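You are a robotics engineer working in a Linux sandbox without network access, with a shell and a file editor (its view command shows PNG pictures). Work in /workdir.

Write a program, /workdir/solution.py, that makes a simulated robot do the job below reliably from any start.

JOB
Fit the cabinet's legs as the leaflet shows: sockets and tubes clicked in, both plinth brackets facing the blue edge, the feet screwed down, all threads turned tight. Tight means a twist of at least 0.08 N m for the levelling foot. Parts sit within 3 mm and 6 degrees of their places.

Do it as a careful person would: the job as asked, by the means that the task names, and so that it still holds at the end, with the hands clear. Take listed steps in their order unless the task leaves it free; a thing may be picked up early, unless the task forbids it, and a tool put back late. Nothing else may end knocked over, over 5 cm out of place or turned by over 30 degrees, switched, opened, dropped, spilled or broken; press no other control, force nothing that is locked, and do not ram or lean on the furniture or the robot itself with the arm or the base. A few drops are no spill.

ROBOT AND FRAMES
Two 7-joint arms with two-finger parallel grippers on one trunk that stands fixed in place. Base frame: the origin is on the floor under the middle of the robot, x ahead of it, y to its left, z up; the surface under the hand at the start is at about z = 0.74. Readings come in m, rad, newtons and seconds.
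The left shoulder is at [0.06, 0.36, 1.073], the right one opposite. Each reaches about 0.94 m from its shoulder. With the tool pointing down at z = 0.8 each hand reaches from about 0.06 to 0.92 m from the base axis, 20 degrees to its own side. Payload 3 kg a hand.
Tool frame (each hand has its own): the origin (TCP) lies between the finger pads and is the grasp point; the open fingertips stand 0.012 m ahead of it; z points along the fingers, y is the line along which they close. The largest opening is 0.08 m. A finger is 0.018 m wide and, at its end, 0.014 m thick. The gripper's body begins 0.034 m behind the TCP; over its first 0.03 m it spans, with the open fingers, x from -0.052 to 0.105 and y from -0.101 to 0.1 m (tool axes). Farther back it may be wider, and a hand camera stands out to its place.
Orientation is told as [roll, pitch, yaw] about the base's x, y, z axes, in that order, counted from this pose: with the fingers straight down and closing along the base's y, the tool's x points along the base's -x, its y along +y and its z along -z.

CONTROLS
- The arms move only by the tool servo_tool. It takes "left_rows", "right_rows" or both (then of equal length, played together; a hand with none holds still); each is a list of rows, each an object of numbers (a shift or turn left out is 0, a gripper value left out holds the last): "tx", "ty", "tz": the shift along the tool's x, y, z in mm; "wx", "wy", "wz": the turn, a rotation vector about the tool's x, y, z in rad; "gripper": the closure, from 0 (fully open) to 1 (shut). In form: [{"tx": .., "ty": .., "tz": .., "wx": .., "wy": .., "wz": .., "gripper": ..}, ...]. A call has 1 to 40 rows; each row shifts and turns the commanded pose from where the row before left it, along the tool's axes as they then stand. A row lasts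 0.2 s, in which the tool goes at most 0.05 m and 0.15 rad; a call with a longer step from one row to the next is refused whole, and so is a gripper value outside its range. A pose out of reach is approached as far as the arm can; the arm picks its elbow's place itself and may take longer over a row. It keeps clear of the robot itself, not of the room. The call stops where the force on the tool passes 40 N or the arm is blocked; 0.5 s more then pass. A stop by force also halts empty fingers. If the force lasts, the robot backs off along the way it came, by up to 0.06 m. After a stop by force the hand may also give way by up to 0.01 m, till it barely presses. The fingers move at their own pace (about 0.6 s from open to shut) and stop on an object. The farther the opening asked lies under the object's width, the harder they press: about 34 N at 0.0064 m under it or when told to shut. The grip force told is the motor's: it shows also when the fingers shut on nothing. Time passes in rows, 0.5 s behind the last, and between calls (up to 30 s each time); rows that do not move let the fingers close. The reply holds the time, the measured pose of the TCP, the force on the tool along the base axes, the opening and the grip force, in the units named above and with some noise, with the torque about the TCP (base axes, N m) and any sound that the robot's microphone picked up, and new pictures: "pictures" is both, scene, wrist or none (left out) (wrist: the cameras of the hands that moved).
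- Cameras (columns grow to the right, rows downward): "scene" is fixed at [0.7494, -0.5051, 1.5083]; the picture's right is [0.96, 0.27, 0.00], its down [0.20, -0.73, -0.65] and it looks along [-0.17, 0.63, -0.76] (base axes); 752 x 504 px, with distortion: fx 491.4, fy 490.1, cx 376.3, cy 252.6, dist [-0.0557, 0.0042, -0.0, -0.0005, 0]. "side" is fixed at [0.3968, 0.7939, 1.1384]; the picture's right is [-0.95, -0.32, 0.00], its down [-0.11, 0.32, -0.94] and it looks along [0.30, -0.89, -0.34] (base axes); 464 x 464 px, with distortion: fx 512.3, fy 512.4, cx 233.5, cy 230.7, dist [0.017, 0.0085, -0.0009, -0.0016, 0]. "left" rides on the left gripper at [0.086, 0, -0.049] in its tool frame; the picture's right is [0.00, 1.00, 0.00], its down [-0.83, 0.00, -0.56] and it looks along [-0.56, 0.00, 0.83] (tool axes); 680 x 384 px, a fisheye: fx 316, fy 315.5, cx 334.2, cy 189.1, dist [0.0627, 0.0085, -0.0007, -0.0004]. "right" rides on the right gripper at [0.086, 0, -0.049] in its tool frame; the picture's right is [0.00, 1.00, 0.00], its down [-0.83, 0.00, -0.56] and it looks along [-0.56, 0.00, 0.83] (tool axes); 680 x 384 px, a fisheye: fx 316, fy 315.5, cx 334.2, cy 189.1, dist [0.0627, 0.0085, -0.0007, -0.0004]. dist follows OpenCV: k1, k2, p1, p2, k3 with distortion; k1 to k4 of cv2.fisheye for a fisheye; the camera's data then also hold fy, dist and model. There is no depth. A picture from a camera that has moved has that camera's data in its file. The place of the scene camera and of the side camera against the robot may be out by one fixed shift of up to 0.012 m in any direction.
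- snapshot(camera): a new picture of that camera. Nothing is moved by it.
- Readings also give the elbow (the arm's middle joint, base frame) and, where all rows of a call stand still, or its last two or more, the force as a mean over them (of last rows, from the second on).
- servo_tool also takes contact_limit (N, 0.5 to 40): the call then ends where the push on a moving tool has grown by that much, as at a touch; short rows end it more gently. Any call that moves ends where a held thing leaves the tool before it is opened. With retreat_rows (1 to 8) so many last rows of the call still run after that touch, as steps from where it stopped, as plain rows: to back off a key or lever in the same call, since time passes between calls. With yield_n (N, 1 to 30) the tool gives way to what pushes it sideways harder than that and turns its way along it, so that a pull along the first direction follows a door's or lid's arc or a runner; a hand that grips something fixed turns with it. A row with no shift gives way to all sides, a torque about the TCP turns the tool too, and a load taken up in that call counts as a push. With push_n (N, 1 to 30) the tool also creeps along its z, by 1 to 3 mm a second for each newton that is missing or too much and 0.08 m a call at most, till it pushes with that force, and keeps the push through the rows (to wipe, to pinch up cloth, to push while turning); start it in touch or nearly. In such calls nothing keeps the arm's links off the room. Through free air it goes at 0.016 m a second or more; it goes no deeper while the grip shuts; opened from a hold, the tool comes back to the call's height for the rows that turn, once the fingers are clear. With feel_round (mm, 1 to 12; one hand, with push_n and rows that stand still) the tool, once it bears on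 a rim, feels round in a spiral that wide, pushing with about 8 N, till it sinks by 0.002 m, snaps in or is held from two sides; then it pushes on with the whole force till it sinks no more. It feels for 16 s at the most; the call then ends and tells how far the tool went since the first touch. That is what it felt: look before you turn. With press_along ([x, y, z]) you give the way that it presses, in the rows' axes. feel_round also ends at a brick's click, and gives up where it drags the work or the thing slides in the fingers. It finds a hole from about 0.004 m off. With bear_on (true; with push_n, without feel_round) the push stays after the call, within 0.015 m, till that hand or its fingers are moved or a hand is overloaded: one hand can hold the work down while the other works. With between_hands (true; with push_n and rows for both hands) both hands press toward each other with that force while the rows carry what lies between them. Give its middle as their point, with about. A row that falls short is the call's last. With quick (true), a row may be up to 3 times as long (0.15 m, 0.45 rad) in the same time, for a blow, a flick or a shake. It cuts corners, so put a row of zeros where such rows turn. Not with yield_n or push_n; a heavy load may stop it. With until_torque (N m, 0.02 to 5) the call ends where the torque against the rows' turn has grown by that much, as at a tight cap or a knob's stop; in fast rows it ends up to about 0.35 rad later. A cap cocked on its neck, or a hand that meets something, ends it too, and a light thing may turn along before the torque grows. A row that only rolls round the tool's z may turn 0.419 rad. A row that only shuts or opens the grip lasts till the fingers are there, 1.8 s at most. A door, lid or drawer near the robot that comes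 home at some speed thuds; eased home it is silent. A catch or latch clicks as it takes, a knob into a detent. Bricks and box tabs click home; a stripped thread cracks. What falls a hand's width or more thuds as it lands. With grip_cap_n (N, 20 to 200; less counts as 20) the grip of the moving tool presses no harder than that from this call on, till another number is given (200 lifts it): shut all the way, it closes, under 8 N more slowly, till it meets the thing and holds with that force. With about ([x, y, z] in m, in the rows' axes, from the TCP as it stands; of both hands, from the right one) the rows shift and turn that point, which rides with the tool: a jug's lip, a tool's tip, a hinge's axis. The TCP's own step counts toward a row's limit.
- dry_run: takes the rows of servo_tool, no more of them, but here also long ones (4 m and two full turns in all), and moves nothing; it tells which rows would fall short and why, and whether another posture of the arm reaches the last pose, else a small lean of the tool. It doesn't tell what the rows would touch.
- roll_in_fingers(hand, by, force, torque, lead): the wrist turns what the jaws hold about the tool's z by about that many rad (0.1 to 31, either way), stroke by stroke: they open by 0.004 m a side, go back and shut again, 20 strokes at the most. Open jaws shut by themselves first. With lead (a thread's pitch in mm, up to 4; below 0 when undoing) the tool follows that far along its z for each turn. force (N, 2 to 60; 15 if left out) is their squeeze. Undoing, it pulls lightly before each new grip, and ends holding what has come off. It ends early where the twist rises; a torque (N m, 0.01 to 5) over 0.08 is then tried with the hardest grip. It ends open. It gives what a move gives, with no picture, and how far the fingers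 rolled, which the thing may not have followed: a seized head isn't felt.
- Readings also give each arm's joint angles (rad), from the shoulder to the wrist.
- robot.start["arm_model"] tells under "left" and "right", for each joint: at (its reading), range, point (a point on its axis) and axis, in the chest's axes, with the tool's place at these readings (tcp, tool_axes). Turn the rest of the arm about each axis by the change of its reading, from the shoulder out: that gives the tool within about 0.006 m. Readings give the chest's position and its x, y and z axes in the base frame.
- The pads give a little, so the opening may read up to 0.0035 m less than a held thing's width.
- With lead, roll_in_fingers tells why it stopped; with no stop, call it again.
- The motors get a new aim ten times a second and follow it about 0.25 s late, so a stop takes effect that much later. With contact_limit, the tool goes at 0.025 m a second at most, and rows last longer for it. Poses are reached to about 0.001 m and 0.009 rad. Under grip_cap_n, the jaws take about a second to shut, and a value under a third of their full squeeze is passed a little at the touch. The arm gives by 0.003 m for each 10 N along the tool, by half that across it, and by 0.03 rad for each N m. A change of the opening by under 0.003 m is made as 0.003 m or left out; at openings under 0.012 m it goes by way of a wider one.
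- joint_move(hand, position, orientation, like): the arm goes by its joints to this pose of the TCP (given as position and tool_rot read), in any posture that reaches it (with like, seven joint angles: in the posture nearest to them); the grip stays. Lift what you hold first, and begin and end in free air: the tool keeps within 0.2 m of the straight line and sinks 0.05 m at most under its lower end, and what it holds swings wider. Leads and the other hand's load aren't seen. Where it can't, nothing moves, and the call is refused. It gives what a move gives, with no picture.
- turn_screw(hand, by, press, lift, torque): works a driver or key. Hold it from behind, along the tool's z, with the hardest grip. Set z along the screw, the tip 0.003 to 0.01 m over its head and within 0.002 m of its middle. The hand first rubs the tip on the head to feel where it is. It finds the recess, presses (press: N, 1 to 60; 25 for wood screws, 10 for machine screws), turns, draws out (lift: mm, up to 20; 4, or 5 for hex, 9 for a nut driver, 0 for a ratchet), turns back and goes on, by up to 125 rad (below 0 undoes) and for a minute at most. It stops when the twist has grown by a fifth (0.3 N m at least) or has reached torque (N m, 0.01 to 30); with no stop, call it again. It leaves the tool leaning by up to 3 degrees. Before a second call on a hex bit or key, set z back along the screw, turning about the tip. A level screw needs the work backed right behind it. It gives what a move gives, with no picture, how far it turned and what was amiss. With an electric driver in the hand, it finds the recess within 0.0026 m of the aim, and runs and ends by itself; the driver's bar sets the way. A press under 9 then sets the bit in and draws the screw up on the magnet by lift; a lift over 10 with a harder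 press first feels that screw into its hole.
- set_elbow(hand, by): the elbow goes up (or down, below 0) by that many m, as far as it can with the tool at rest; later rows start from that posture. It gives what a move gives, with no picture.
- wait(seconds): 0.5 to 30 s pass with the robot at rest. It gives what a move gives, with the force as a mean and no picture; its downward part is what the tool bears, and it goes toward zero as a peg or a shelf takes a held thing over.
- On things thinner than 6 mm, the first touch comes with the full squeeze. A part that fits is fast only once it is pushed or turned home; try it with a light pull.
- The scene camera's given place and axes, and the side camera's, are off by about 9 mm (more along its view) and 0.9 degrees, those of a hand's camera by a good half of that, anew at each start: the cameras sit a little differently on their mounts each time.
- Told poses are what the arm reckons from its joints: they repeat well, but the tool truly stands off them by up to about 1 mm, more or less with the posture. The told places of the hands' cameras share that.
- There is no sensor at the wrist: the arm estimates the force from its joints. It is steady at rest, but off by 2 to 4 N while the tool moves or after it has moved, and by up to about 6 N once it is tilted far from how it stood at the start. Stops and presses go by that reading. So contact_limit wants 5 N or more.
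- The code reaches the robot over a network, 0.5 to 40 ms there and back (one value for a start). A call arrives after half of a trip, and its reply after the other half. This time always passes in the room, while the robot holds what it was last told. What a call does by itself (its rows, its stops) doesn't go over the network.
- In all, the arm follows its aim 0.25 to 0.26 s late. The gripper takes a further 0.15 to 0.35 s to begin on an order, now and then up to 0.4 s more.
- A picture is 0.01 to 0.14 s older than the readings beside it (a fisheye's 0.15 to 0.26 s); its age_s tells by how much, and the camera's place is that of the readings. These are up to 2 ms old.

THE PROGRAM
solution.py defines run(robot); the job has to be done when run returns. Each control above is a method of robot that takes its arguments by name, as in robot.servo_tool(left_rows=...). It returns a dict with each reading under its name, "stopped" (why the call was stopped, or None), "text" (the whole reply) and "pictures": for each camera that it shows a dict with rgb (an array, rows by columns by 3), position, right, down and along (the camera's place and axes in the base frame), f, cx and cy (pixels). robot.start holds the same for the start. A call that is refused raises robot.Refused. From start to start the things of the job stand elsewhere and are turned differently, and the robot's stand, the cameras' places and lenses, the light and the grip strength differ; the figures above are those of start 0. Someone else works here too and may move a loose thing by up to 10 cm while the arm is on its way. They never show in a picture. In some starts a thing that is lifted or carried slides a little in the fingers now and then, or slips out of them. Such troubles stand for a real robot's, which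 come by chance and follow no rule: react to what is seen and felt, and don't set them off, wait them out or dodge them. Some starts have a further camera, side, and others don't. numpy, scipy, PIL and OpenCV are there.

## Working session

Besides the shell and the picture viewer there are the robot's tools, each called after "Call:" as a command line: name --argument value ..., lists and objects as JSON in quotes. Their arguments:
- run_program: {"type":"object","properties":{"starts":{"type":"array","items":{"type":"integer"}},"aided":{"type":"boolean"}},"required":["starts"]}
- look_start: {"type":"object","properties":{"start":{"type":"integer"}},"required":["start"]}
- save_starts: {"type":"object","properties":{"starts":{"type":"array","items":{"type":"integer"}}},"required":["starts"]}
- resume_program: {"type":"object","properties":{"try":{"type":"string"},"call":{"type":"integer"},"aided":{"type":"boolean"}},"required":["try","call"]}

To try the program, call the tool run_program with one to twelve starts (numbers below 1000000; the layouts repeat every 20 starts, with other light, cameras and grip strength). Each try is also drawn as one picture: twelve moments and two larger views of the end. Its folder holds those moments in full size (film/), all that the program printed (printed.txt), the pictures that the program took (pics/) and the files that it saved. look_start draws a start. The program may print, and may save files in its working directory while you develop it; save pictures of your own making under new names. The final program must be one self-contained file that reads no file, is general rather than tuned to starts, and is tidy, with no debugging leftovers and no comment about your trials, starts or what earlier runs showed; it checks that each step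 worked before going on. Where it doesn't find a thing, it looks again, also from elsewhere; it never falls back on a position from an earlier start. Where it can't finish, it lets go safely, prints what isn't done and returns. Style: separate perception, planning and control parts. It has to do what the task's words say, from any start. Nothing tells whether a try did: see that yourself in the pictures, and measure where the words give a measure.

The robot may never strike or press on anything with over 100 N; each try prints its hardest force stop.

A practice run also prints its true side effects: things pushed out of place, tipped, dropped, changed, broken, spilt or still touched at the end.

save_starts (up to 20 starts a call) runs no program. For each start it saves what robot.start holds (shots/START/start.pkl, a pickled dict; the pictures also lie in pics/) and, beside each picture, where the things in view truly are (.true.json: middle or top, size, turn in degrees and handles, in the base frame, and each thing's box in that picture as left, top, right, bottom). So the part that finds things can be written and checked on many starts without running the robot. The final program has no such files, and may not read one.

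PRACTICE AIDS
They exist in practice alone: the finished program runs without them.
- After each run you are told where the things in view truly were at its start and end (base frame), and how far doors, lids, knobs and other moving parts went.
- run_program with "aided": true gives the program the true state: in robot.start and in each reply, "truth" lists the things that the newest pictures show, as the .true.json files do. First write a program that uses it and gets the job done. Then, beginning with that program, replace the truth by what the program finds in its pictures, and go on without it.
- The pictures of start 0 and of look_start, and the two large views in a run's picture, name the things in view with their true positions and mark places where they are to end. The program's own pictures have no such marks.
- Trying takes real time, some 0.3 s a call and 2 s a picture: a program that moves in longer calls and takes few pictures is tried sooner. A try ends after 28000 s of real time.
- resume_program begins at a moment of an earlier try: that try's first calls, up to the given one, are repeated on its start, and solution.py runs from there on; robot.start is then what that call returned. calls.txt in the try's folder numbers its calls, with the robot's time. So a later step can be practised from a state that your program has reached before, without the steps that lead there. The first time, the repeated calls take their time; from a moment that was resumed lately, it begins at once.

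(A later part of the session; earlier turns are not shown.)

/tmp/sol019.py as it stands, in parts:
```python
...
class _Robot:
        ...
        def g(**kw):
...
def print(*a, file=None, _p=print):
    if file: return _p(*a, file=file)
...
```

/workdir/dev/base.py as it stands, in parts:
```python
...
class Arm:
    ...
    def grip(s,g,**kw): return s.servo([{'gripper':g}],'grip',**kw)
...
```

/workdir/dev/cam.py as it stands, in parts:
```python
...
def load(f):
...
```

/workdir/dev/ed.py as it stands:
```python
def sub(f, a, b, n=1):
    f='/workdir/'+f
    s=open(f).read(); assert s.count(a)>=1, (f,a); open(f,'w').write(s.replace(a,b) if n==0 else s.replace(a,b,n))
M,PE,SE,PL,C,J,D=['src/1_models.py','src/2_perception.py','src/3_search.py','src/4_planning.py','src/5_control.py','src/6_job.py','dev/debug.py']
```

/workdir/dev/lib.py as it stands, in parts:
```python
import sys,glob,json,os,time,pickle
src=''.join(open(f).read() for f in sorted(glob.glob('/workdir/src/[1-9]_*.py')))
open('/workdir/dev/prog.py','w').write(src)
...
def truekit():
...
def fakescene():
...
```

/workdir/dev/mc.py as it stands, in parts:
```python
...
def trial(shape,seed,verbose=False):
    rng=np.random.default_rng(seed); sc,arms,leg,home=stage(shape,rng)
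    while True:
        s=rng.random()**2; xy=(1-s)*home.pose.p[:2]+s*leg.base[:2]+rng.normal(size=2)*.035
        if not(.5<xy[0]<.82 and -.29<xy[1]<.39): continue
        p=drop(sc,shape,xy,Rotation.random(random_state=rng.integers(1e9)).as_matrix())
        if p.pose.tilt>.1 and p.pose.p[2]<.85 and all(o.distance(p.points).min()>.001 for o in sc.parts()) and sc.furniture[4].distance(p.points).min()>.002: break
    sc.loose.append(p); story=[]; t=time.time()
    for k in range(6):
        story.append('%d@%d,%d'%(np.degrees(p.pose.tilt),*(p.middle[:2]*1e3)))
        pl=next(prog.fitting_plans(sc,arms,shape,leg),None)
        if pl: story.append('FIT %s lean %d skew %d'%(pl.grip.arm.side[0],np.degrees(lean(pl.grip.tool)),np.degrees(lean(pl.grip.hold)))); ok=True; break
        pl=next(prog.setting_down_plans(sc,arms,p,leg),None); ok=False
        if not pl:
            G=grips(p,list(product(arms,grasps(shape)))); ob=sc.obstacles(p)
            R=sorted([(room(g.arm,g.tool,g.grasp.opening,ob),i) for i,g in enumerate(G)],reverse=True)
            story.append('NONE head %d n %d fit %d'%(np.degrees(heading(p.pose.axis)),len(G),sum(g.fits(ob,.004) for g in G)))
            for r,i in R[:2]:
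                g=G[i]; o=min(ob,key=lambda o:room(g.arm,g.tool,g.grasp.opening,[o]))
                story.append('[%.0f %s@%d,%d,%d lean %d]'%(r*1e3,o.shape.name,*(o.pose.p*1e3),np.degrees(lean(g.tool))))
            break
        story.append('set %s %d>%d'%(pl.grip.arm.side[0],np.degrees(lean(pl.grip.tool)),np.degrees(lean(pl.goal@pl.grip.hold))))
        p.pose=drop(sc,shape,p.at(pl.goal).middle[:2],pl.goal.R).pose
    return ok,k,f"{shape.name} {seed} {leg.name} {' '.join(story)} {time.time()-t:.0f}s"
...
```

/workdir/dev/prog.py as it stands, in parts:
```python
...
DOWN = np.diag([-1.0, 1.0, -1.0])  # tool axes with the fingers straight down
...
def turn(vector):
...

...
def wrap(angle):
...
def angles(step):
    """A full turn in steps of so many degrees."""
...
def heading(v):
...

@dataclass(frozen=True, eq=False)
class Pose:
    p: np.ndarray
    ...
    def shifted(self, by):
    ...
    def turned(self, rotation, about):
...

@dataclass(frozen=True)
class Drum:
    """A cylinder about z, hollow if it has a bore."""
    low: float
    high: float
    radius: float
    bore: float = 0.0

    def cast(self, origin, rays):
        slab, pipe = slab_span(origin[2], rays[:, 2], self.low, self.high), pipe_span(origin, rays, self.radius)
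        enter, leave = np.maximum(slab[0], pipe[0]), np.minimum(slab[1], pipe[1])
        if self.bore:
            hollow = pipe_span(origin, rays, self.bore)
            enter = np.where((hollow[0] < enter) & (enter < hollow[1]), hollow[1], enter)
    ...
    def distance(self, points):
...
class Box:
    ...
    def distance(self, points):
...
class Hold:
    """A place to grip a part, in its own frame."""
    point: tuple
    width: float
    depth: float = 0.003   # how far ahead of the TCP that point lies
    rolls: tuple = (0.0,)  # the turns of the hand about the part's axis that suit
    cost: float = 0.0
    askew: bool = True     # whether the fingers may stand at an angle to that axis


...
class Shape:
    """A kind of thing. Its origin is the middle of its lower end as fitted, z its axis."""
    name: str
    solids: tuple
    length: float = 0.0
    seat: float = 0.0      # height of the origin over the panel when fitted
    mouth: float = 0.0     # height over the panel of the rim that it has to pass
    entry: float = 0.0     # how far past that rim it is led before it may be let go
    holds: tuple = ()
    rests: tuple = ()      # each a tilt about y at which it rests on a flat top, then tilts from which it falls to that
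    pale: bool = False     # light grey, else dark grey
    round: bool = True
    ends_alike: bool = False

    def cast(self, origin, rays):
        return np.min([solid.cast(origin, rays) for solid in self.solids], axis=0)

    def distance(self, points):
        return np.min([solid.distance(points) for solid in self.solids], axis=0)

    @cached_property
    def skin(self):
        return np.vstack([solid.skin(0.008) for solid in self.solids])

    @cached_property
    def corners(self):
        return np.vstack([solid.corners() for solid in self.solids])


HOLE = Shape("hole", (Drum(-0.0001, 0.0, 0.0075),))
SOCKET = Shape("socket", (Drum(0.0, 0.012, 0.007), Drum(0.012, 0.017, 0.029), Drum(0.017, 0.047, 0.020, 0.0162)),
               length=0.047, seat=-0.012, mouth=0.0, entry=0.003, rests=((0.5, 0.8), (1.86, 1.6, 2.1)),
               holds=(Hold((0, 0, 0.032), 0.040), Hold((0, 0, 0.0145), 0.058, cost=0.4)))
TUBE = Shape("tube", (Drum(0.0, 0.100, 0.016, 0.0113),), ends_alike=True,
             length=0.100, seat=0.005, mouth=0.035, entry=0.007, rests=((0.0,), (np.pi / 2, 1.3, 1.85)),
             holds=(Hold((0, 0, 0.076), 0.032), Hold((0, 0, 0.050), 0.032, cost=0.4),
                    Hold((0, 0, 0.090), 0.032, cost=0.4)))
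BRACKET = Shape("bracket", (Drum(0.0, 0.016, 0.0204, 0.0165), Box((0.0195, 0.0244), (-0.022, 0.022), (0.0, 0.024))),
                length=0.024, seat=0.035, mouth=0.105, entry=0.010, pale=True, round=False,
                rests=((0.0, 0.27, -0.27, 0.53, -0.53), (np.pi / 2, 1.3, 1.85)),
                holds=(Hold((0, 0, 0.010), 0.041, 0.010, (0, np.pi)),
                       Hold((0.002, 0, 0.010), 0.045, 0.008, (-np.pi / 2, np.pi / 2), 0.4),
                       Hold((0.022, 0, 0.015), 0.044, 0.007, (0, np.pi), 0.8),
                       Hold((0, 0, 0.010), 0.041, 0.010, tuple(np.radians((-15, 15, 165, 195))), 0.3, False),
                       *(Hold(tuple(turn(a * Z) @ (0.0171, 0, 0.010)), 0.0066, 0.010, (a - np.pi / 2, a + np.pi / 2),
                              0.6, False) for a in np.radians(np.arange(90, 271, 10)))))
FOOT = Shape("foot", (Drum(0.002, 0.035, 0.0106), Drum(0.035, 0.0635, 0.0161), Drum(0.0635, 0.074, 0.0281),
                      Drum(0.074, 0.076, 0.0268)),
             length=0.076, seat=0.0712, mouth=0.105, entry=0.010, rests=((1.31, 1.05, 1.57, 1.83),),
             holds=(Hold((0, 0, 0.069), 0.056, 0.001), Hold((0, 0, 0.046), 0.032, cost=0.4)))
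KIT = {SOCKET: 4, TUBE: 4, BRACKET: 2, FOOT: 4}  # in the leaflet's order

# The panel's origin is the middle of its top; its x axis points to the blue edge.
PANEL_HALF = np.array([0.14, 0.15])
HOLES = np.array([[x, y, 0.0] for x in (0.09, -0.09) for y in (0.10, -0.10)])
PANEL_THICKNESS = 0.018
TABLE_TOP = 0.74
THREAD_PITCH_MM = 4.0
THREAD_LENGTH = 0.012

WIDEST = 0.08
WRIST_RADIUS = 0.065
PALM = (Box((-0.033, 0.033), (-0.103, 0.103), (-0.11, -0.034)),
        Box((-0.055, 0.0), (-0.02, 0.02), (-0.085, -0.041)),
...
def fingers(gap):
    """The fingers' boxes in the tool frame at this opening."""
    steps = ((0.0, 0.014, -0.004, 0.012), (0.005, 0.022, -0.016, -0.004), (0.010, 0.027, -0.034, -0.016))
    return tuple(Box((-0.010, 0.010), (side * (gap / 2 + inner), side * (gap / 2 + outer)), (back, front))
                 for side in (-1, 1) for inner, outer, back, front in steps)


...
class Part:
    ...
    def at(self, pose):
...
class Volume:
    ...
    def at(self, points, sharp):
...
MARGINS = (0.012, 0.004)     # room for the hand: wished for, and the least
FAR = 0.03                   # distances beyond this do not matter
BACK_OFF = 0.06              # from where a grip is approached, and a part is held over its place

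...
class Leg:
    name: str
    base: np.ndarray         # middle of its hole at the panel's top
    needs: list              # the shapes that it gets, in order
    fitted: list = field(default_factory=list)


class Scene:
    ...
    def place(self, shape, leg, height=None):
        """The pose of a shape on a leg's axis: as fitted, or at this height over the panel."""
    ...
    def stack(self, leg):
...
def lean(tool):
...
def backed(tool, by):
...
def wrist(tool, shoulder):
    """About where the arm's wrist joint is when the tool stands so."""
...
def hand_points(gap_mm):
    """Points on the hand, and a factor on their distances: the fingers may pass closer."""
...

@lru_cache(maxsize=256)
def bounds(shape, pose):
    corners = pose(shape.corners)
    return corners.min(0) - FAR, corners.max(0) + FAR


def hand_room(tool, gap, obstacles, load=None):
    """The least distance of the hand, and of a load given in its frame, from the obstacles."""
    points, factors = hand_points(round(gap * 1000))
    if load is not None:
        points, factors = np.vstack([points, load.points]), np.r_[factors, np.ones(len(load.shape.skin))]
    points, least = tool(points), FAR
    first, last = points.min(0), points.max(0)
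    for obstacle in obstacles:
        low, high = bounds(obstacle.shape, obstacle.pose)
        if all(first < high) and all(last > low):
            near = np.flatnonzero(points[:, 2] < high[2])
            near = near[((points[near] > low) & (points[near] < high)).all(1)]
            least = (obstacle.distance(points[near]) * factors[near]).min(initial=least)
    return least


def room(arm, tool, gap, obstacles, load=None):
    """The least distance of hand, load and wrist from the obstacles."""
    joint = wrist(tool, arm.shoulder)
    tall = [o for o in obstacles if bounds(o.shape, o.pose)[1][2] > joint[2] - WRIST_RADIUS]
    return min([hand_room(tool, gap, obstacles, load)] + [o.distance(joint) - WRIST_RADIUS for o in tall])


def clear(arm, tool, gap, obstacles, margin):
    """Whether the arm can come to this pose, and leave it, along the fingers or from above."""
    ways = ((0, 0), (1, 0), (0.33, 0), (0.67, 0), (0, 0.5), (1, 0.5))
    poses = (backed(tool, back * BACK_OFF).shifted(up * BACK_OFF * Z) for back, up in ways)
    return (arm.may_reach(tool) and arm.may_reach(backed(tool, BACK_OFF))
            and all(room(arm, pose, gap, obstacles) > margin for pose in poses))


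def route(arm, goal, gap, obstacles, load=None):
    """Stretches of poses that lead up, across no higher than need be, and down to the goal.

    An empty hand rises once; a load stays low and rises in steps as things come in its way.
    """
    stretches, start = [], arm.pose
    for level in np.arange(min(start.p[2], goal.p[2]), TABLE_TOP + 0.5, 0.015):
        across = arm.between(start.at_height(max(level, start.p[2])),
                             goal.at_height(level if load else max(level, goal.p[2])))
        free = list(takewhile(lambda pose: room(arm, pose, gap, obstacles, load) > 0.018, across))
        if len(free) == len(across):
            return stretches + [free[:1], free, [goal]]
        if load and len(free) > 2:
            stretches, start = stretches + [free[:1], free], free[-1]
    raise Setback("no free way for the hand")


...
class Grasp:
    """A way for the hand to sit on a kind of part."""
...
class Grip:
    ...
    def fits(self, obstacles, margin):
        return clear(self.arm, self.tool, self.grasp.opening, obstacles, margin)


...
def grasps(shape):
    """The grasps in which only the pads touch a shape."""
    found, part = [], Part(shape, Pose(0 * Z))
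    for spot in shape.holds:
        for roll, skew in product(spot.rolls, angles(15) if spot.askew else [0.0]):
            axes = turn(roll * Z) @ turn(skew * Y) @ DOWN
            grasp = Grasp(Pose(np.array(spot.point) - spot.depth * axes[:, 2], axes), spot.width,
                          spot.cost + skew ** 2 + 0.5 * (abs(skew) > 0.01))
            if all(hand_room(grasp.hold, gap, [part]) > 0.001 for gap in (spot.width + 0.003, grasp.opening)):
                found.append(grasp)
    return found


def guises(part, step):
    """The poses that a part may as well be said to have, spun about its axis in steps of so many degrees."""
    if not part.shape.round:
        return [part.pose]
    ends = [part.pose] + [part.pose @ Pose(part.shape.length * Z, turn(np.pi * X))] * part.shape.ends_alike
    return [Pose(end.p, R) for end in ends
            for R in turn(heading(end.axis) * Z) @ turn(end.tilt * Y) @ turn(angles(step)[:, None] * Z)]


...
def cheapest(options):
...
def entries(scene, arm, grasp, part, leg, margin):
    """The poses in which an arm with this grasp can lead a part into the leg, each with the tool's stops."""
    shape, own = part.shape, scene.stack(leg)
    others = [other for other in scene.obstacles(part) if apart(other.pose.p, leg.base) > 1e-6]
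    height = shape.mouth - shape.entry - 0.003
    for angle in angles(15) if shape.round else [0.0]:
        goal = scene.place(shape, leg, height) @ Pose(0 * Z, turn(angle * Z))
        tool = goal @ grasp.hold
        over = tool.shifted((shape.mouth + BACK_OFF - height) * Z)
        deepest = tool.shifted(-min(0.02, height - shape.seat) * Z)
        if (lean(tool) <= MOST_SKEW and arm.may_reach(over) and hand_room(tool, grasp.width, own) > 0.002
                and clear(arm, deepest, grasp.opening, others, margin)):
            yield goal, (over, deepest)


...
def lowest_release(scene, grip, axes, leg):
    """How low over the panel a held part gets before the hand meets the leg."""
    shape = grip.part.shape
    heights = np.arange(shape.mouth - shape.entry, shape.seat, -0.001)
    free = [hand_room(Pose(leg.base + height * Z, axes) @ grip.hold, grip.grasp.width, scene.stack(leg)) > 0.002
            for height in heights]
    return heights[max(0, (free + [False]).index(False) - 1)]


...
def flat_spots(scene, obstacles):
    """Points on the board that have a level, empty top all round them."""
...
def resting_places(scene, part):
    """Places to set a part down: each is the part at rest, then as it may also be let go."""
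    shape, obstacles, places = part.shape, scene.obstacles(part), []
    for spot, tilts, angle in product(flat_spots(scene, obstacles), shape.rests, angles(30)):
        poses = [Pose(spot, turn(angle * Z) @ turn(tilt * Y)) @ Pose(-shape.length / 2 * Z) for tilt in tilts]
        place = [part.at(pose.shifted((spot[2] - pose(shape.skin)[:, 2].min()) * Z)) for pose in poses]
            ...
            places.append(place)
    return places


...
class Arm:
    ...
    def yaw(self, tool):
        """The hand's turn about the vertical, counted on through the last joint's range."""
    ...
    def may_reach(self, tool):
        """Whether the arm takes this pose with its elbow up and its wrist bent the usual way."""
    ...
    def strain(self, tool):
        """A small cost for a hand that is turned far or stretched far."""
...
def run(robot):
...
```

```bash
cd /workdir/dev; python3 - <<'EOF'
from ed import *
s=open('/workdir/'+M).read()
a=s.index('@dataclass(frozen=True)\nclass Hold'); b=s.index('@dataclass(frozen=True, eq=False)\nclass Shape')
s=s[:a]+'''@dataclass(frozen=True)
class Hold:
    """A place to grip a part, in its own frame, and the hand's turns there in degrees."""
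    point: tuple
    width: float
    cost: float = 0.0
    depth: float = 0.003                       # how far ahead of the TCP that point lies
    rolls: tuple = (0,)                        # about the part's axis
    skews: tuple = tuple(range(-180, 180, 15))  # of the fingers from that axis
    twists: tuple = (0,)                       # about the fingers, so that they shut aslant


'''+s[b:]
a=s.index('SOCKET = Shape('); b=s.index('KIT = {')
s=s[:a]+'''SOCKET = Shape("socket", (Drum(0.0, 0.012, 0.007), Drum(0.012, 0.017, 0.029), Drum(0.017, 0.047, 0.020, 0.0162)),
               length=0.047, seat=-0.012, mouth=0.0, entry=0.003, rests=((0.5, 0.8), (1.86, 1.6, 2.1)),
               holds=(Hold((0, 0, 0.032), 0.040),
                      Hold((0, 0, 0.0145), 0.058, 0.4),
                      Hold((0.015, 0, 0.0295), 0.035, 2.0, skews=(75, 90, 105), twists=(-90, 90))))
TUBE = Shape("tube", (Drum(0.0, 0.100, 0.016, 0.0113),), ends_alike=True,
             length=0.100, seat=0.005, mouth=0.035, entry=0.007, rests=((0.0,), (np.pi / 2, 1.3, 1.85)),
             holds=(Hold((0, 0, 0.076), 0.032),
                    Hold((0, 0, 0.090), 0.032, 0.4),
                    Hold((0, 0, 0.050), 0.032, 0.4),
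                    *(Hold((0, 0, z), 0.032, 2.0, skews=(90,), twists=(-35, -20, 20, 35, 145, 160, -160, -145))
                      for z in (0.05, 0.076))))
BRACKET = Shape("bracket", (Drum(0.0, 0.016, 0.0204, 0.0165), Box((0.0195, 0.0244), (-0.022, 0.022), (0.0, 0.024))),
                length=0.024, seat=0.035, mouth=0.105, entry=0.010, pale=True, round=False,
                rests=((0.0, 0.27, -0.27, 0.53, -0.53), (np.pi / 2, 1.3, 1.85)),
                holds=(Hold((0, 0, 0.010), 0.041, 0.0, 0.010, (0, 180)),
                       Hold((0, 0, 0.010), 0.041, 0.3, 0.010, (-15, 15, 165, 195), (0,)),
                       Hold((0.002, 0, 0.010), 0.045, 0.4, 0.008, (-90, 90)),
                       Hold((0.022, 0, 0.015), 0.044, 0.8, 0.007, (0, 180)),
                       *(Hold(tuple(turn(np.radians(a) * Z) @ (0.0171, 0, 0.010)), 0.0066, 0.6, 0.010,
                              (a - 90, a + 90), (0,)) for a in range(90, 271, 10))))
FOOT = Shape("foot", (Drum(0.002, 0.035, 0.0106), Drum(0.035, 0.0635, 0.0161), Drum(0.0635, 0.074, 0.0281),
                      Drum(0.074, 0.076, 0.0268)),
             length=0.076, seat=0.0712, mouth=0.105, entry=0.010, rests=((1.31, 1.05, 1.57, 1.83),),
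             holds=(Hold((0, 0, 0.069), 0.056, 0.0, 0.001),
                    Hold((0, 0, 0.046), 0.032, 0.4),
                    Hold((0, 0, 0.020), 0.021, 0.8),
                    Hold((0.028, 0, 0.0698), 0.0125, 2.0, 0.0, skews=(60, 75, 90), twists=(-90, 90))))
'''+s[b:]
open('/workdir/'+M,'w').write(s)
s=open('/workdir/'+PL).read()
a=s.index('    found, part = [], Part(shape, Pose(0 * Z))'); b=s.index('def guises')
s=s[:a]+'''    found, part = [], Part(shape, Pose(0 * Z))
    for spot in shape.holds:
        for roll, skew, twist in np.radians(list(product(spot.rolls, spot.skews, spot.twists))):
            axes = turn(roll * Z) @ turn(skew * Y) @ DOWN @ turn(twist * Z)
            aslant = abs(wrap(4 * twist)) / 4
            width = (spot.width + FINGER_WIDTH * np.sin(aslant)) / np.cos(aslant)
            grasp = Grasp(Pose(np.array(spot.point) - spot.depth * axes[:, 2], axes), spot.width, width,
                          spot.cost + skew ** 2 + 0.5 * (abs(skew) > 0.01) + aslant)
            if all(hand_room(grasp.hold, gap, [part]) > 0.001 for gap in (width + 0.003, grasp.opening)):
                found.append(grasp)
    return found


'''+s[b:]
open('/workdir/'+PL,'w').write(s)
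sub(PL,'''    width: float
    cost: float

    @property
    def opening(self):''','''    least: float     # opening once the part has turned square to the pads
    width: float     # opening at the first touch
    cost: float

    @property
    def opening(self):''')
sub(M,'''WIDEST = 0.08
''','''WIDEST = 0.08
FINGER_WIDTH = 0.020
''')
sub(M,'''Box((-0.010, 0.010), (side''','''Box((-FINGER_WIDTH / 2, FINGER_WIDTH / 2),
                     (side''')
EOF
cat > t16.py <<'EOF'
from lib import *
for s in KIT:
    G=grasps(s); print(s.name,len(G))
    for h in s.holds[:5]:
        print('  ',h.point,h.rolls[:1],[int(round(np.degrees(lean(g.hold)))) for g in G if g.least==h.width and np.allclose(g.hold(h.depth*Z),h.point) and g.cost>=h.cost][:30])
EOF
python3 t16.py
```

```text
socket 39
   (0, 0, 0.032) (0,) [105, 90, 75, 60, 45, 30, 15, 0, 15, 30, 45, 60, 75, 90, 105]
   (0, 0, 0.0145) (0,) [180, 165, 150, 135, 120, 105, 90, 75, 60, 45, 30, 15, 0, 15, 30, 45, 60, 75, 90, 105, 120, 135, 150, 165]
   (0.015, 0, 0.0295) (0,) []
tube 57
   (0, 0, 0.076) (0,) [120, 105, 90, 75, 60, 45, 30, 15, 0, 15, 30, 45, 60, 75, 90, 105, 90, 90, 90, 90, 90, 90, 90, 90]
   (0, 0, 0.09) (0,) [105, 90, 75, 60, 45, 30, 15, 0, 15, 30, 45, 60, 75, 90, 105]
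   (0, 0, 0.05) (0,) [120, 105, 90, 75, 60, 60, 75, 90, 105, 120, 90, 90, 90, 90, 90, 90, 90, 90]
   (0, 0, 0.05) (0,) [120, 105, 90, 75, 75, 90, 105, 120, 90, 90, 90, 90, 90, 90, 90, 90]
   (0, 0, 0.076) (0,) [120, 105, 90, 75, 75, 90, 105, 90, 90, 90, 90, 90, 90, 90, 90]
bracket 158
   (0, 0, 0.01) (0,) [180, 165, 150, 135, 120, 105, 90, 75, 60, 45, 30, 15, 0, 15, 30, 45, 60, 75, 90, 105, 120, 135, 150, 165, 180, 165, 150, 135, 120, 105]
   (0, 0, 0.01) (-15,) [180, 165, 150, 135, 120, 105, 90, 75, 60, 45, 30, 15, 15, 30, 45, 60, 75, 90, 105, 120, 135, 150, 165, 180, 165, 150, 135, 120, 105, 90]
   (0.002, 0, 0.01) (-90,) [180, 165, 150, 135, 120, 105, 90, 75, 60, 45, 30, 15, 0, 15, 30, 45, 60, 75, 90, 105, 120, 135, 150, 165, 180, 165, 150, 135, 120, 105]
   (0.022, 0, 0.015) (0,) [180, 165, 150, 135, 75, 60, 45, 30, 15, 0, 15, 30, 45, 60, 75, 90, 105, 120, 135, 150, 165, 180, 165, 150, 135, 120, 105, 90, 75, 60]
   (np.float64(3.7969627442180355e-18), np.float64(0.0171), np.float64(0.01)) (0,) [0, 0]
foot 42
   (0, 0, 0.069) (0,) [120, 105, 90, 75, 60, 45, 30, 15, 0, 15, 30, 45, 60, 75, 90, 105, 120]
   (0, 0, 0.046) (0,) [135, 120, 105, 90, 75, 75, 90, 105, 120, 135]
   (0, 0, 0.02) (0,) [180, 165, 150, 135, 120, 105, 90, 75, 75, 90, 105, 120, 135, 150, 165]
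   (0.028, 0, 0.0698) (0,) []
```

```bash
cd /workdir/dev; python3 - <<'EOF'
from ed import *
sub(M,"Hold((0.015, 0, 0.0295), 0.035, 2.0, skews","Hold((0.019, 0, 0.0295), 0.035, 2.0, skews")
sub(M,"Hold((0.028, 0, 0.0698), 0.0125, 2.0, 0.0, skews","Hold((0.028, 0, 0.0698), 0.0125, 2.0, skews")
EOF
python3 t16.py | grep -E "^ +\(0.0(19|28)"; (OMP_NUM_THREADS=1 timeout 570 python3 mc.py t 50 > /tmp/mc_t.txt &  (sleep 3; OMP_NUM_THREADS=1 timeout 570 python3 mc.py fsb 50 > /tmp/mc_f.txt); wait); cat /tmp/mc_t.txt /tmp/mc_f.txt
```

```text
   (0.019, 0, 0.0295) (0,) [75, 75, 90, 90]
   (0.028, 0, 0.0698) (0,) [90, 90]
tube 14 leg 1 89@606,-86 NONE head 5 n 723 fit 0 [-1 foot@630,-163,758 lean 14] [-1 foot@630,-163,758 lean 14] 4s
tube 16 leg 2 89@761,235 NONE head -4 n 283 fit 0 [2 wood@665,50,776 lean 15] [1 wood@665,50,776 lean 15] 2s
tube 23 leg 3 90@657,-82 NONE head 116 n 548 fit 0 [3 foot@630,-163,758 lean 15] [3 foot@630,-163,758 lean 15] 4s
tube 47 leg 1 89@605,-134 NONE head 35 n 576 fit 0 [10 tube@755,-50,781 lean 29] [10 tube@755,-50,781 lean 29] 4s
== tube 46 of 50 set-downs [ 8 38]
socket 19 leg 4 106@657,306 NONE head 99 n 86 fit 0 [1 tube@715,263,758 lean 13] [0 tube@715,353,758 lean 16] 1s
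== socket 49 of 50 set-downs [14 29  6]
bracket 2 leg 1 90@664,-97 NONE head -163 n 16 fit 1 [5 tube@755,-50,781 lean 15] [-0 foot@630,-163,758 lean 4] 18s
bracket 3 leg 2 168@792,279 NONE head -160 n 17 fit 2 [9 tube@755,150,781 lean 3] [7 wood@665,50,776 lean 11] 18s
bracket 4 leg 2 168@737,290 NONE head -19 n 30 fit 3 [7 wood@665,50,776 lean 11] [7 wood@665,50,776 lean 11] 18s
bracket 5 leg 2 90@640,40 NONE head 133 n 22 fit 0 [-1 tube@575,-49,781 lean 30] [-1 tube@575,150,781 lean 45] 0s
bracket 7 leg 1 168@628,81 NONE head -149 n 59 fit 0 [-1 bracket@575,150,811 lean 3] [-1 bracket@575,150,811 lean 3] 1s
bracket 8 leg 2 90@532,128 NONE head 50 n 24 fit 4 [16 wood@0,0,740 lean 45] [16 tube@575,150,781 lean 45] 17s
bracket 9 leg 1 168@714,-172 NONE head -14 n 25 fit 6 [6 socket@755,-50,764 lean 3] [5 socket@755,-50,764 lean 18] 18s
bracket 10 leg 2 168@753,310 NONE head 155 n 21 fit 6 [10 wood@715,263,758 lean 3] [10 wood@715,263,758 lean 11] 17s
bracket 11 leg 2 90@779,-136 NONE head 37 n 3 fit 0 [4 wood@630,-163,758 lean 30] [-1 tube@755,-50,781 lean 15] 0s
bracket 13 leg 2 90@666,194 NONE head -120 n 20 fit 0 [1 tube@755,150,781 lean 60] [-1 tube@755,150,781 lean 30] 0s
bracket 14 leg 1 168@712,-80 NONE head -93 n 35 fit 0 [2 foot@630,-163,758 lean 3] [0 tube@755,-50,781 lean 18] 0s
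bracket 15 leg 1 168@596,36 NONE head -136 n 71 fit 4 [7 panel@665,50,776 lean 11] [7 panel@665,50,776 lean 11] 16s
bracket 16 leg 2 168@808,-220 NONE head 173 n 14 fit 5 [14 wood@630,-253,758 lean 18] [11 wood@665,50,776 lean 3] 16s
bracket 17 leg 1 168@744,226 NONE head 78 n 38 fit 4 [11 leaflet@916,50,922 lean 18] [5 tube@755,150,781 lean 3] 16s
bracket 19 leg 2 168@699,206 NONE head 113 n 24 fit 5 [16 wood@630,263,760 lean 18] [15 panel@665,50,776 lean 3] 15s
bracket 20 leg 2 90@756,275 NONE head -128 n 10 fit 6 [15 leaflet@916,50,922 lean 4] [15 leaflet@916,50,922 lean 4] 17s
bracket 22 leg 1 89@735,-223 NONE head -23 n 10 fit 5 [30 foot@540,-163,758 lean 15] [24 foot@630,-253,758 lean 4] 16s
bracket 23 leg 2 90@699,161 NONE head 8 n 16 fit 0 [4 tube@575,150,781 lean 29] [-0 tube@755,150,781 lean 0] 0s
bracket 24 leg 2 168@741,-136 NONE head -82 n 44 fit 0 [-2 tube@755,-50,781 lean 26] [-2 tube@755,-50,781 lean 41] 0s
bracket 25 leg 2 90@771,-287 NONE head 35 n 3 fit 3 [30 foot@540,-163,758 lean 4] [25 leaflet@916,50,922 lean 15] 17s
bracket 26 leg 2 90@722,250 NONE head 101 n 8 fit 2 [20 wood@630,263,760 lean 4] [12 wood@630,263,760 lean 15] 16s
bracket 27 leg 1 168@676,110 NONE head 122 n 45 fit 0 [0 tube@755,150,781 lean 3] [0 tube@755,150,781 lean 3] 0s
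bracket 28 leg 2 168@613,53 NONE head 92 n 42 fit 4 [9 tube@575,-49,781 lean 3] [5 bracket@575,-49,811 lean 11] 16s
bracket 31 leg 1 90@810,-241 NONE head -74 n 14 fit 0 [-28 leaflet@916,50,922 lean 30] [-28 leaflet@916,50,922 lean 30] 0s
bracket 32 leg 2 90@718,279 NONE head 15 n 8 fit 6 [11 tube@755,150,781 lean 30] [11 leaflet@916,50,922 lean 30] 16s
bracket 33 leg 1 89@758,-165 NONE head 38 n 3 fit 1 [17 foot@630,-253,758 lean 4] [-0 foot@630,-253,758 lean 15] 17s
bracket 34 leg 2 90@716,81 NONE head -43 n 3 fit 0 [-1 tube@755,150,781 lean 4] [-2 tube@755,150,781 lean 15] 0s
bracket 35 leg 2 168@785,300 NONE head 19 n 17 fit 3 [16 tube@755,150,781 lean 11] [12 leaflet@916,50,922 lean 3] 15s
bracket 36 leg 2 90@746,274 NONE head -107 n 18 fit 8 [16 wood@715,263,758 lean 15] [15 wood@715,263,758 lean 4] 15s
bracket 37 leg 1 168@649,-115 NONE head -33 n 55 fit 0 [-2 tube@575,-49,781 lean 11] [-2 tube@575,-49,781 lean 11] 1s
bracket 38 leg 2 168@803,302 NONE head -25 n 18 fit 0 [2 wood@715,353,758 lean 26] [1 leaflet@916,50,922 lean 11] 0s
bracket 39 leg 1 168@614,-2 NONE head 126 n 64 fit 0 [3 tube@575,-49,781 lean 18] [3 tube@575,-49,781 lean 18] 0s
bracket 40 leg 2 168@660,-8 NONE head 162 n 48 fit 6 [14 tube@755,-50,781 lean 11] [14 tube@755,-50,781 lean 11] 17s
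bracket 41 leg 1 89@662,-97 NONE head -32 n 22 fit 0 [-9 foot@630,-163,758 lean 0] [-9 foot@630,-163,758 lean 0] 0s
bracket 42 leg 2 90@774,310 NONE head 56 n 12 fit 3 [14 tube@755,150,781 lean 30] [8 leaflet@916,50,922 lean 15] 15s
bracket 45 leg 2 168@734,293 NONE head 137 n 20 fit 3 [11 wood@665,50,776 lean 3] [7 wood@665,50,776 lean 11] 17s
bracket 46 leg 1 90@779,331 NONE head 102 n 20 fit 0 [-4 leaflet@916,50,922 lean 45] [-4 leaflet@916,50,922 lean 45] 0s
bracket 48 leg 1 168@659,-112 NONE head -74 n 53 fit 0 [2 foot@630,-163,758 lean 11] [2 foot@630,-163,758 lean 11] 0s
== bracket 12 of 50 set-downs [1 8 3]
foot 8 leg 4 74@626,-9 NONE head 126 n 198 fit 0 [-1 foot@575,150,847 lean 29] [-1 foot@575,150,847 lean 29] 1s
foot 31 leg 2 74@644,-84 NONE head -26 n 186 fit 0 [2 bracket@575,-49,811 lean 47] [1 wood@630,-163,758 lean 14] 1s
foot 48 leg 4 74@649,-47 NONE head 24 n 181 fit 0 [3 foot@755,-50,847 lean 14] [3 foot@755,-50,847 lean 14] 1s
== foot 47 of 50 set-downs [23 24]
```

```bash
cd /workdir/dev; python3 - <<'EOF'
from ed import *
s=open('/workdir/'+M).read()
a=s.index('HOLE = Shape('); b=s.index('KIT = {')
s=s[:a]+'''def tipped(axis, *degrees):
    return tuple(turn(np.radians(angle) * axis) for angle in degrees)


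def wall_holds():
    """Holds on the bracket's ring with one finger inside it, which suit any turn of the hand."""
    return tuple(Hold(tuple(turn(np.radians(angle) * Z) @ (0.0171, 0, height)), 0.0066, 0.6, 0.010,
                      (angle - 90, angle + 90), (skew,))
                 for height, skew in ((0.010, 0), (0.006, 180)) for angle in range(90, 271, 10))


HOLE = Shape("hole", (Drum(-0.0001, 0.0, 0.0075),))
SOCKET = Shape("socket", (Drum(0.0, 0.012, 0.007), Drum(0.012, 0.017, 0.029), Drum(0.017, 0.047, 0.020, 0.0162)),
               length=0.047, seat=-0.012, mouth=0.0, entry=0.003,
               rests=(tipped(Y, 29, 45), tipped(Y, 107, 90, 120)),
               holds=(Hold((0, 0, 0.032), 0.040),
                      Hold((0, 0, 0.0145), 0.058, 0.4),
                      Hold((0.019, 0, 0.0295), 0.035, 2.0, skews=(75, 90), twists=(-90, 90))))
TUBE = Shape("tube", (Drum(0.0, 0.100, 0.016, 0.0113),),
             length=0.100, seat=0.005, mouth=0.035, entry=0.007, ends_alike=True,
             rests=(tipped(Y, 0), tipped(Y, 90, 75, 105)),
             holds=(Hold((0, 0, 0.076), 0.032),
                    Hold((0, 0, 0.090), 0.032, 0.4),
                    Hold((0, 0, 0.050), 0.032, 0.4),
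                    *(Hold((0, 0, z), 0.032, 2.0, skews=(-90, 90), twists=(-35, -20, 20, 35)) for z in (0.05, 0.08))))
BRACKET = Shape("bracket", (Drum(0.0, 0.016, 0.0204, 0.0165), Box((0.0195, 0.0244), (-0.022, 0.022), (0.0, 0.024))),
                length=0.024, seat=0.035, mouth=0.105, entry=0.010, pale=True, round=False,
                rests=(tipped(Y, 0, -20, 20, -45, 40) + tipped(X, -20, 20, -45, 45), tipped(Y, 90, 75, 105, 120),
                       tipped(Y, 191, 180), tipped(X, 90), tipped(X, -90)),
                holds=(Hold((0, 0, 0.010), 0.041, 0.0, 0.010, (0, 180)),
                       Hold((0, 0, 0.010), 0.041, 0.3, 0.010, (-15, 15, 165, 195), (0,)),
                       Hold((0.002, 0, 0.010), 0.045, 0.4, 0.008, (-90, 90)),
                       Hold((0.022, 0, 0.015), 0.044, 0.8, 0.007, (0, 180)),
                       Hold((-0.015, 0, 0.008), 0.016, 2.0, rolls=(120, 150, 180, 210, 240), skews=(90,),
                            twists=(-90, 90)),
                       *wall_holds()))
FOOT = Shape("foot", (Drum(0.002, 0.035, 0.0106), Drum(0.035, 0.0635, 0.0161), Drum(0.0635, 0.074, 0.0281),
                      Drum(0.074, 0.076, 0.0268)),
             length=0.076, seat=0.0712, mouth=0.105, entry=0.010,
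             rests=(tipped(Y, 75, 60, 90, 105), tipped(Y, 180)),
             holds=(Hold((0, 0, 0.069), 0.056, 0.0, 0.001),
                    Hold((0, 0, 0.046), 0.032, 0.4),
                    Hold((0, 0, 0.020), 0.021, 0.8),
                    Hold((0.028, 0, 0.0698), 0.0125, 2.0, skews=(90,), twists=(-90, 90))))
'''+s[b:]
open('/workdir/'+M,'w').write(s)
sub(M,"# each a tilt about y at which it rests on a flat top, then tilts from which it falls to that","# each a turn in which it rests on a flat top, then turns from which it falls to that")
sub(PL,'''    for spot, tilts, angle in product(flat_spots(scene, obstacles), shape.rests, angles(30)):
        poses = [Pose(spot, turn(angle * Z) @ turn(tilt * Y)) @ Pose(-shape.length / 2 * Z) for tilt in tilts]''','''    for spot, rest, yaw in product(flat_spots(scene, obstacles), shape.rests, turn(angles(30)[:, None] * Z)):
        poses = [Pose(spot, yaw @ axes) @ Pose(-shape.length / 2 * Z) for axes in rest]''')
s=open('/workdir/dev/mc.py').read()
s=s.replace("if p.pose.tilt>.1 and","if (p.pose.tilt>.1 or shape is BRACKET) and")
open('/workdir/dev/mc.py','w').write(s)
EOF
cat > t17.py <<'EOF'
from mc import *
import cProfile,pstats
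cProfile.run("print(trial(BRACKET,3)); print(trial(BRACKET,8))","/tmp/prof"); pstats.Stats("/tmp/prof").sort_stats('cumtime').print_stats(22)
EOF
OMP_NUM_THREADS=1 python3 t17.py | cut -c1-190
```

```text
(True, 2, 'bracket 3 leg 2 168@792,279 set l 3>4 168@545,290 set l 41>30 90@585,330 FIT l lean 45 skew 45 38s')
(True, 1, 'bracket 8 leg 2 90@532,128 set l 30>29 90@585,330 FIT l lean 45 skew 45 7s')
Mon Dec 28 06:47:52 2026    /tmp/prof

         36339971 function calls (35173740 primitive calls) in 44.001 seconds

   Ordered by: cumulative time
   List reduced from 301 to 22 due to restriction <22>

   ncalls  tottime  percall  cumtime  percall filename:lineno(function)
        1    0.000    0.000   44.142   44.142 {built-in method builtins.exec}
        1    0.000    0.000   44.142   44.142 <string>:1(<module>)
        2    0.005    0.003   44.141   22.071 /workdir/dev/mc.py:36(trial)
       10    0.000    0.000   44.090    4.409 {built-in method builtins.next}
        6    0.214    0.036   43.865    7.311 /workdir/dev/prog.py:1049(setting_down_plans)
    16270    0.070    0.000   25.428    0.002 /workdir/dev/prog.py:855(clear)
    16075    0.043    0.000   25.344    0.002 /workdir/dev/prog.py:909(fits)
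968623/19026    0.503    0.000   22.964    0.001 {built-in method builtins.all}
    36760    0.036    0.000   21.269    0.001 /workdir/dev/prog.py:860(<genexpr>)
    21449    0.303    0.000   21.088    0.001 /workdir/dev/prog.py:848(room)
    22202    6.130    0.000   18.785    0.001 /workdir/dev/prog.py:832(hand_room)
314785/98167    0.123    0.000   15.144    0.000 {built-in method builtins.sorted}
    10136    4.496    0.000   15.131    0.001 /workdir/dev/prog.py:945(grips)
     1268    0.003    0.000   15.109    0.012 /workdir/dev/prog.py:1063(releases)
     1276    0.002    0.000   15.106    0.012 /workdir/dev/prog.py:959(cheapest)
    34292    0.013    0.000   15.083    0.000 /workdir/dev/prog.py:1064(<genexpr>)
   310586    0.213    0.000    9.812    0.000 /workdir/dev/prog.py:313(distance)
   110770    1.040    0.000    8.926    0.000 /workdir/dev/prog.py:1141(may_reach)
   310586    0.509    0.000    8.795    0.000 /workdir/dev/prog.py:213(distance)
   104498    0.489    0.000    7.194    0.000 /workdir/dev/prog.py:1136(yaw)
   104503    0.519    0.000    6.276    0.000 /workdir/dev/prog.py:53(swing)
  1493171    5.582    0.000    5.582    0.000 {method 'reduce' of 'numpy.ufunc' objects}
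```

```bash
cd /workdir/dev; python3 - <<'EOF'
from ed import *
s=open('/workdir/'+PL).read()
a=s.index('@lru_cache(maxsize=256)'); b=s.index('def route(')
s=s[:a]+'''@lru_cache(maxsize=256)
def bounds(shape, pose, margin):
    corners = pose(shape.corners)
    return corners.min(0) - margin, corners.max(0) + margin


def hand_clears(tool, gap, obstacles, margin, load=None):
    """Whether the hand, and a load given in its frame, keep this far from the obstacles."""
    points, factors = hand_points(round(gap * 1000))
    if load is not None:
        points, factors = np.vstack([points, load.points]), np.r_[factors, np.ones(len(load.shape.skin))]
    points = tool(points)
    for obstacle in obstacles:
        low, high = bounds(obstacle.shape, obstacle.pose, margin)
        near = np.flatnonzero(points[:, 2] < high[2])
        near = near[((points[near] > low) & (points[near] < high)).all(1)]
        if len(near) and (obstacle.distance(points[near]) * factors[near]).min() <= margin:
            return False
    return True


def clears(arm, tool, gap, obstacles, margin, load=None):
    """The same for hand, load and wrist."""
    joint = wrist(tool, arm.shoulder)
    tall = (o for o in obstacles if bounds(o.shape, o.pose, margin)[1][2] > joint[2] - WRIST_RADIUS)
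    return (hand_clears(tool, gap, obstacles, margin, load)
            and all(obstacle.distance(joint) > WRIST_RADIUS + margin for obstacle in tall))


def accessible(arm, tool, gap, obstacles, margin):
    """Whether the arm can come to this pose, and leave it, along the fingers or from above."""
    ways = ((0, 0), (1, 0), (0.33, 0), (0.67, 0), (0, 0.5), (1, 0.5))
    poses = (backed(tool, back * BACK_OFF).shifted(up * BACK_OFF * Z) for back, up in ways)
    return (all(clears(arm, pose, gap, obstacles, margin) for pose in poses)
            and arm.may_reach(tool) and arm.may_reach(backed(tool, BACK_OFF)))


'''+s[b:]
s=s.replace("room(arm, pose, gap, obstacles, load) > 0.018","clears(arm, pose, gap, obstacles, 0.018, load)")
s=s.replace("return clear(self.arm,","return accessible(self.arm,")
s=s.replace("hand_room(grasp.hold, gap, [part]) > 0.001","hand_clears(grasp.hold, gap, [part], 0.001)")
s=s.replace("hand_room(tool, grasp.width, own) > 0.002\n                and clear(","hand_clears(tool, grasp.width, own, 0.002)\n                and accessible(")
s=s.replace("hand_room(Pose(leg.base + height * Z, axes) @ grip.hold, grip.grasp.width, scene.stack(leg)) > 0.002","hand_clears(Pose(leg.base + height * Z, axes) @ grip.hold, grip.grasp.width, scene.stack(leg), 0.002)")
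s=s.replace("FAR = 0.03                   # distances beyond this do not matter\n","")
s=s.replace('''    fitted: list = field(default_factory=list)
''','''    fitted: list = field(default_factory=list)
    threaded: bool = False   # whether its foot is known to have taken the thread
''')
s+='''

# ---- turning a bracket that sits on its leg ----

LEVER = 0.018    # from the middle of the plate to where it is pushed
RUN_UP = 0.018


@dataclass
class Nudge:
    arm: "Arm"
    gap: float
    tool: Pose       # with a fingertip at the plate once the bracket has turned
    along: np.ndarray
    cost: float


def nudges(scene, arms, part, by):
    """Ways to turn a bracket by an angle, pushing back one end of its plate with a fingertip's corner."""
    goal, beyond = (part.at(part.pose.turned(turn(angle * Z), part.pose.p)) for angle in (by, by + 0.15 * np.sign(by)))
    plate, along = BRACKET.solids[-1], -goal.pose.R[:, 0]
    spot = goal.pose(np.array([plate.high[0], np.sign(by) * LEVER, 0.6 * plate.high[2]]))
    options, obstacles = [], scene.obstacles(part)
    for gap, leaning, toward, roll in product((0.0, WIDEST), np.radians((15, 30, 45, 55)), angles(15), angles(30)):
        axes = turn(toward * Z) @ turn(leaning * Y) @ turn(roll * Z) @ DOWN
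        corners = np.array(list(product((-0.009, 0.009), (-gap / 2 - 0.014, gap / 2 + 0.014), (0.012,)))) @ axes.T
        tool = Pose(spot - corners[np.argmax(corners @ along)], axes)
        options += [Nudge(arm, gap, tool, along, leaning ** 2 + arm.strain(tool)) for arm in arms if arm.may_reach(tool)]
    for margin, nudge in product(MARGINS, cheapest(options)):
        arm, gap, tool = nudge.arm, nudge.gap, nudge.tool
        if (hand_clears(tool.shifted(-0.002 * along), gap, [goal, beyond], 0.001)
                and clears(arm, tool.shifted(0.002 * along), gap, obstacles, margin)
                and accessible(arm, tool.shifted(-RUN_UP * along), gap, obstacles + [part], margin)):
            yield nudge
'''
open('/workdir/'+PL,'w').write(s)
s=open('/workdir/dev/mc.py').read()
a=s.index("            R=sorted([(room"); b=s.index("            break\n        story.append('set")
s=s[:a]+"            story.append('NONE head %d n %d fit %d'%(np.degrees(heading(p.pose.axis)),len(G),sum(g.fits(ob,.004) for g in G)))\n"+s[b:]
open('/workdir/dev/mc.py','w').write(s)
EOF
cat > t18.py <<'EOF'
from lib import *
sc,arms=fakescene()
sc.loose=[]
for l in sc.legs: l.fitted=list(l.needs)
for foot in (True,False):
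  if not foot:
    for l in sc.legs: l.fitted.remove(FOOT)
    sc.loose=[p for p in truekit() if p.shape is FOOT]
  for leg in sc.legs[:2]:
    for e in (6,-6,40,-40,90,-90,170):
        p=Part(BRACKET,sc.place(BRACKET,leg)@Pose(0*Z,turn(np.radians(e)*Z)))
        t=time.time(); N=list(islice(nudges(sc,arms,p,-np.radians(np.clip(e,-25,25))),40))
        print(foot,leg.name,e,len(N),'%.1fs'%(time.time()-t),[(n.arm.side[0],n.gap,int(np.degrees(lean(n.tool))),int(np.degrees(heading(n.tool.axis))),int(np.degrees(n.arm.yaw(n.tool))), clears(n.arm,n.tool,n.gap,sc.obstacles(p),.012)) for n in N[:2]])
EOF
OMP_NUM_THREADS=1 python3 t18.py & (sleep 2; OMP_NUM_THREADS=1 timeout 500 python3 mc.py b 30 > /tmp/mc_b.txt); wait; cat /tmp/mc_b.txt
```

```text
True leg 1 6 40 1.4s [('r', 0.08, 29, -45, -45, True), ('r', 0.0, 45, -29, -29, True)]
True leg 1 -6 40 1.3s [('l', 0.08, 29, 45, 45, True), ('l', 0.08, 45, 29, 29, True)]
True leg 1 40 40 1.2s [('r', 0.08, 29, -29, -29, True), ('r', 0.0, 45, -29, -29, True)]
True leg 1 -40 40 1.2s [('l', 0.08, 29, 29, 29, True), ('l', 0.08, 45, 29, 30, True)]
True leg 1 90 40 1.3s [('l', 0.08, 29, 15, 15, True), ('l', 0.08, 29, 60, 30, True)]
True leg 1 -90 26 1.4s [('r', 0.0, 45, -29, 0, True), ('r', 0.08, 45, -60, 89, True)]
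True leg 1 170 25 1.4s [('r', 0.08, 29, 90, 90, True), ('r', 0.08, 45, 150, -30, True)]
True leg 2 6 40 1.1s [('r', 0.08, 29, -45, -45, True), ('r', 0.08, 45, -15, -15, True)]
True leg 2 -6 40 1.2s [('l', 0.08, 29, 45, 45, True), ('l', 0.08, 45, 45, 45, True)]
True leg 2 40 40 1.1s [('r', 0.08, 29, -29, -29, True), ('r', 0.08, 45, -15, -15, True)]
True leg 2 -40 40 1.1s [('r', 0.0, 45, -15, 14, True), ('l', 0.08, 45, 45, 45, True)]
True leg 2 90 23 1.5s [('l', 0.08, 45, 60, -89, True), ('r', 0.0, 45, -15, -15, True)]
True leg 2 -90 40 1.4s [('r', 0.08, 29, -15, -15, True), ('r', 0.08, 29, -15, 165, True)]
True leg 2 170 4 1.7s [('r', 0.0, 29, 120, 90, False), ('l', 0.08, 29, 90, -89, True)]
False leg 1 6 40 0.9s [('r', 0.08, 29, -29, -29, True), ('r', 0.0, 29, -29, -29, True)]
False leg 1 -6 40 1.2s [('l', 0.08, 29, 15, 15, True), ('l', 0.0, 29, 15, -135, True)]
False leg 1 40 40 0.9s [('r', 0.08, 29, -29, -29, True), ('r', 0.08, 29, -60, -30, True)]
False leg 1 -40 40 1.2s [('l', 0.08, 29, 15, 15, True), ('l', 0.08, 29, 29, 29, True)]
False leg 1 90 40 1.2s [('l', 0.0, 29, 0, -150, True), ('l', 0.0, 29, 0, -180, True)]
False leg 1 -90 40 1.1s [('r', 0.0, 29, -15, -15, True), ('r', 0.0, 29, -45, -15, True)]
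False leg 1 170 8 1.4s [('r', 0.0, 29, 150, -29, False), ('r', 0.0, 29, 135, -45, False)]
False leg 2 6 40 0.9s [('r', 0.08, 29, -15, -15, True), ('r', 0.08, 29, -29, -29, True)]
False leg 2 -6 40 0.9s [('r', 0.08, 29, 15, 15, True), ('l', 0.08, 29, 45, 45, True)]
False leg 2 40 40 1.0s [('r', 0.08, 29, 0, 0, True), ('r', 0.08, 29, -15, -15, True)]
False leg 2 -40 40 0.9s [('l', 0.08, 29, 60, 30, True), ('r', 0.0, 29, 15, 15, True)]
False leg 2 90 40 1.1s [('l', 0.0, 29, 45, 15, True), ('l', 0.0, 29, 29, 29, True)]
False leg 2 -90 40 0.9s [('r', 0.08, 29, 0, 0, True), ('r', 0.0, 29, -15, -15, True)]
False leg 2 170 40 1.4s [('l', 0.0, 29, 75, -75, True), ('l', 0.0, 29, 120, -59, True)]
bracket 5 leg 2 90@640,40 NONE head 133 n 24 fit 0 0s
bracket 11 leg 2 90@779,-136 NONE head 37 n 3 fit 0 0s
bracket 13 leg 2 90@666,194 NONE head -120 n 21 fit 0 0s
bracket 23 leg 2 90@699,161 NONE head 8 n 22 fit 0 0s
bracket 24 leg 2 0@713,-155 NONE head -130 n 34 fit 0 0s
bracket 27 leg 1 0@802,234 NONE head 39 n 31 fit 0 0s
== bracket 24 of 30 set-downs [ 7 10  6  1]
```

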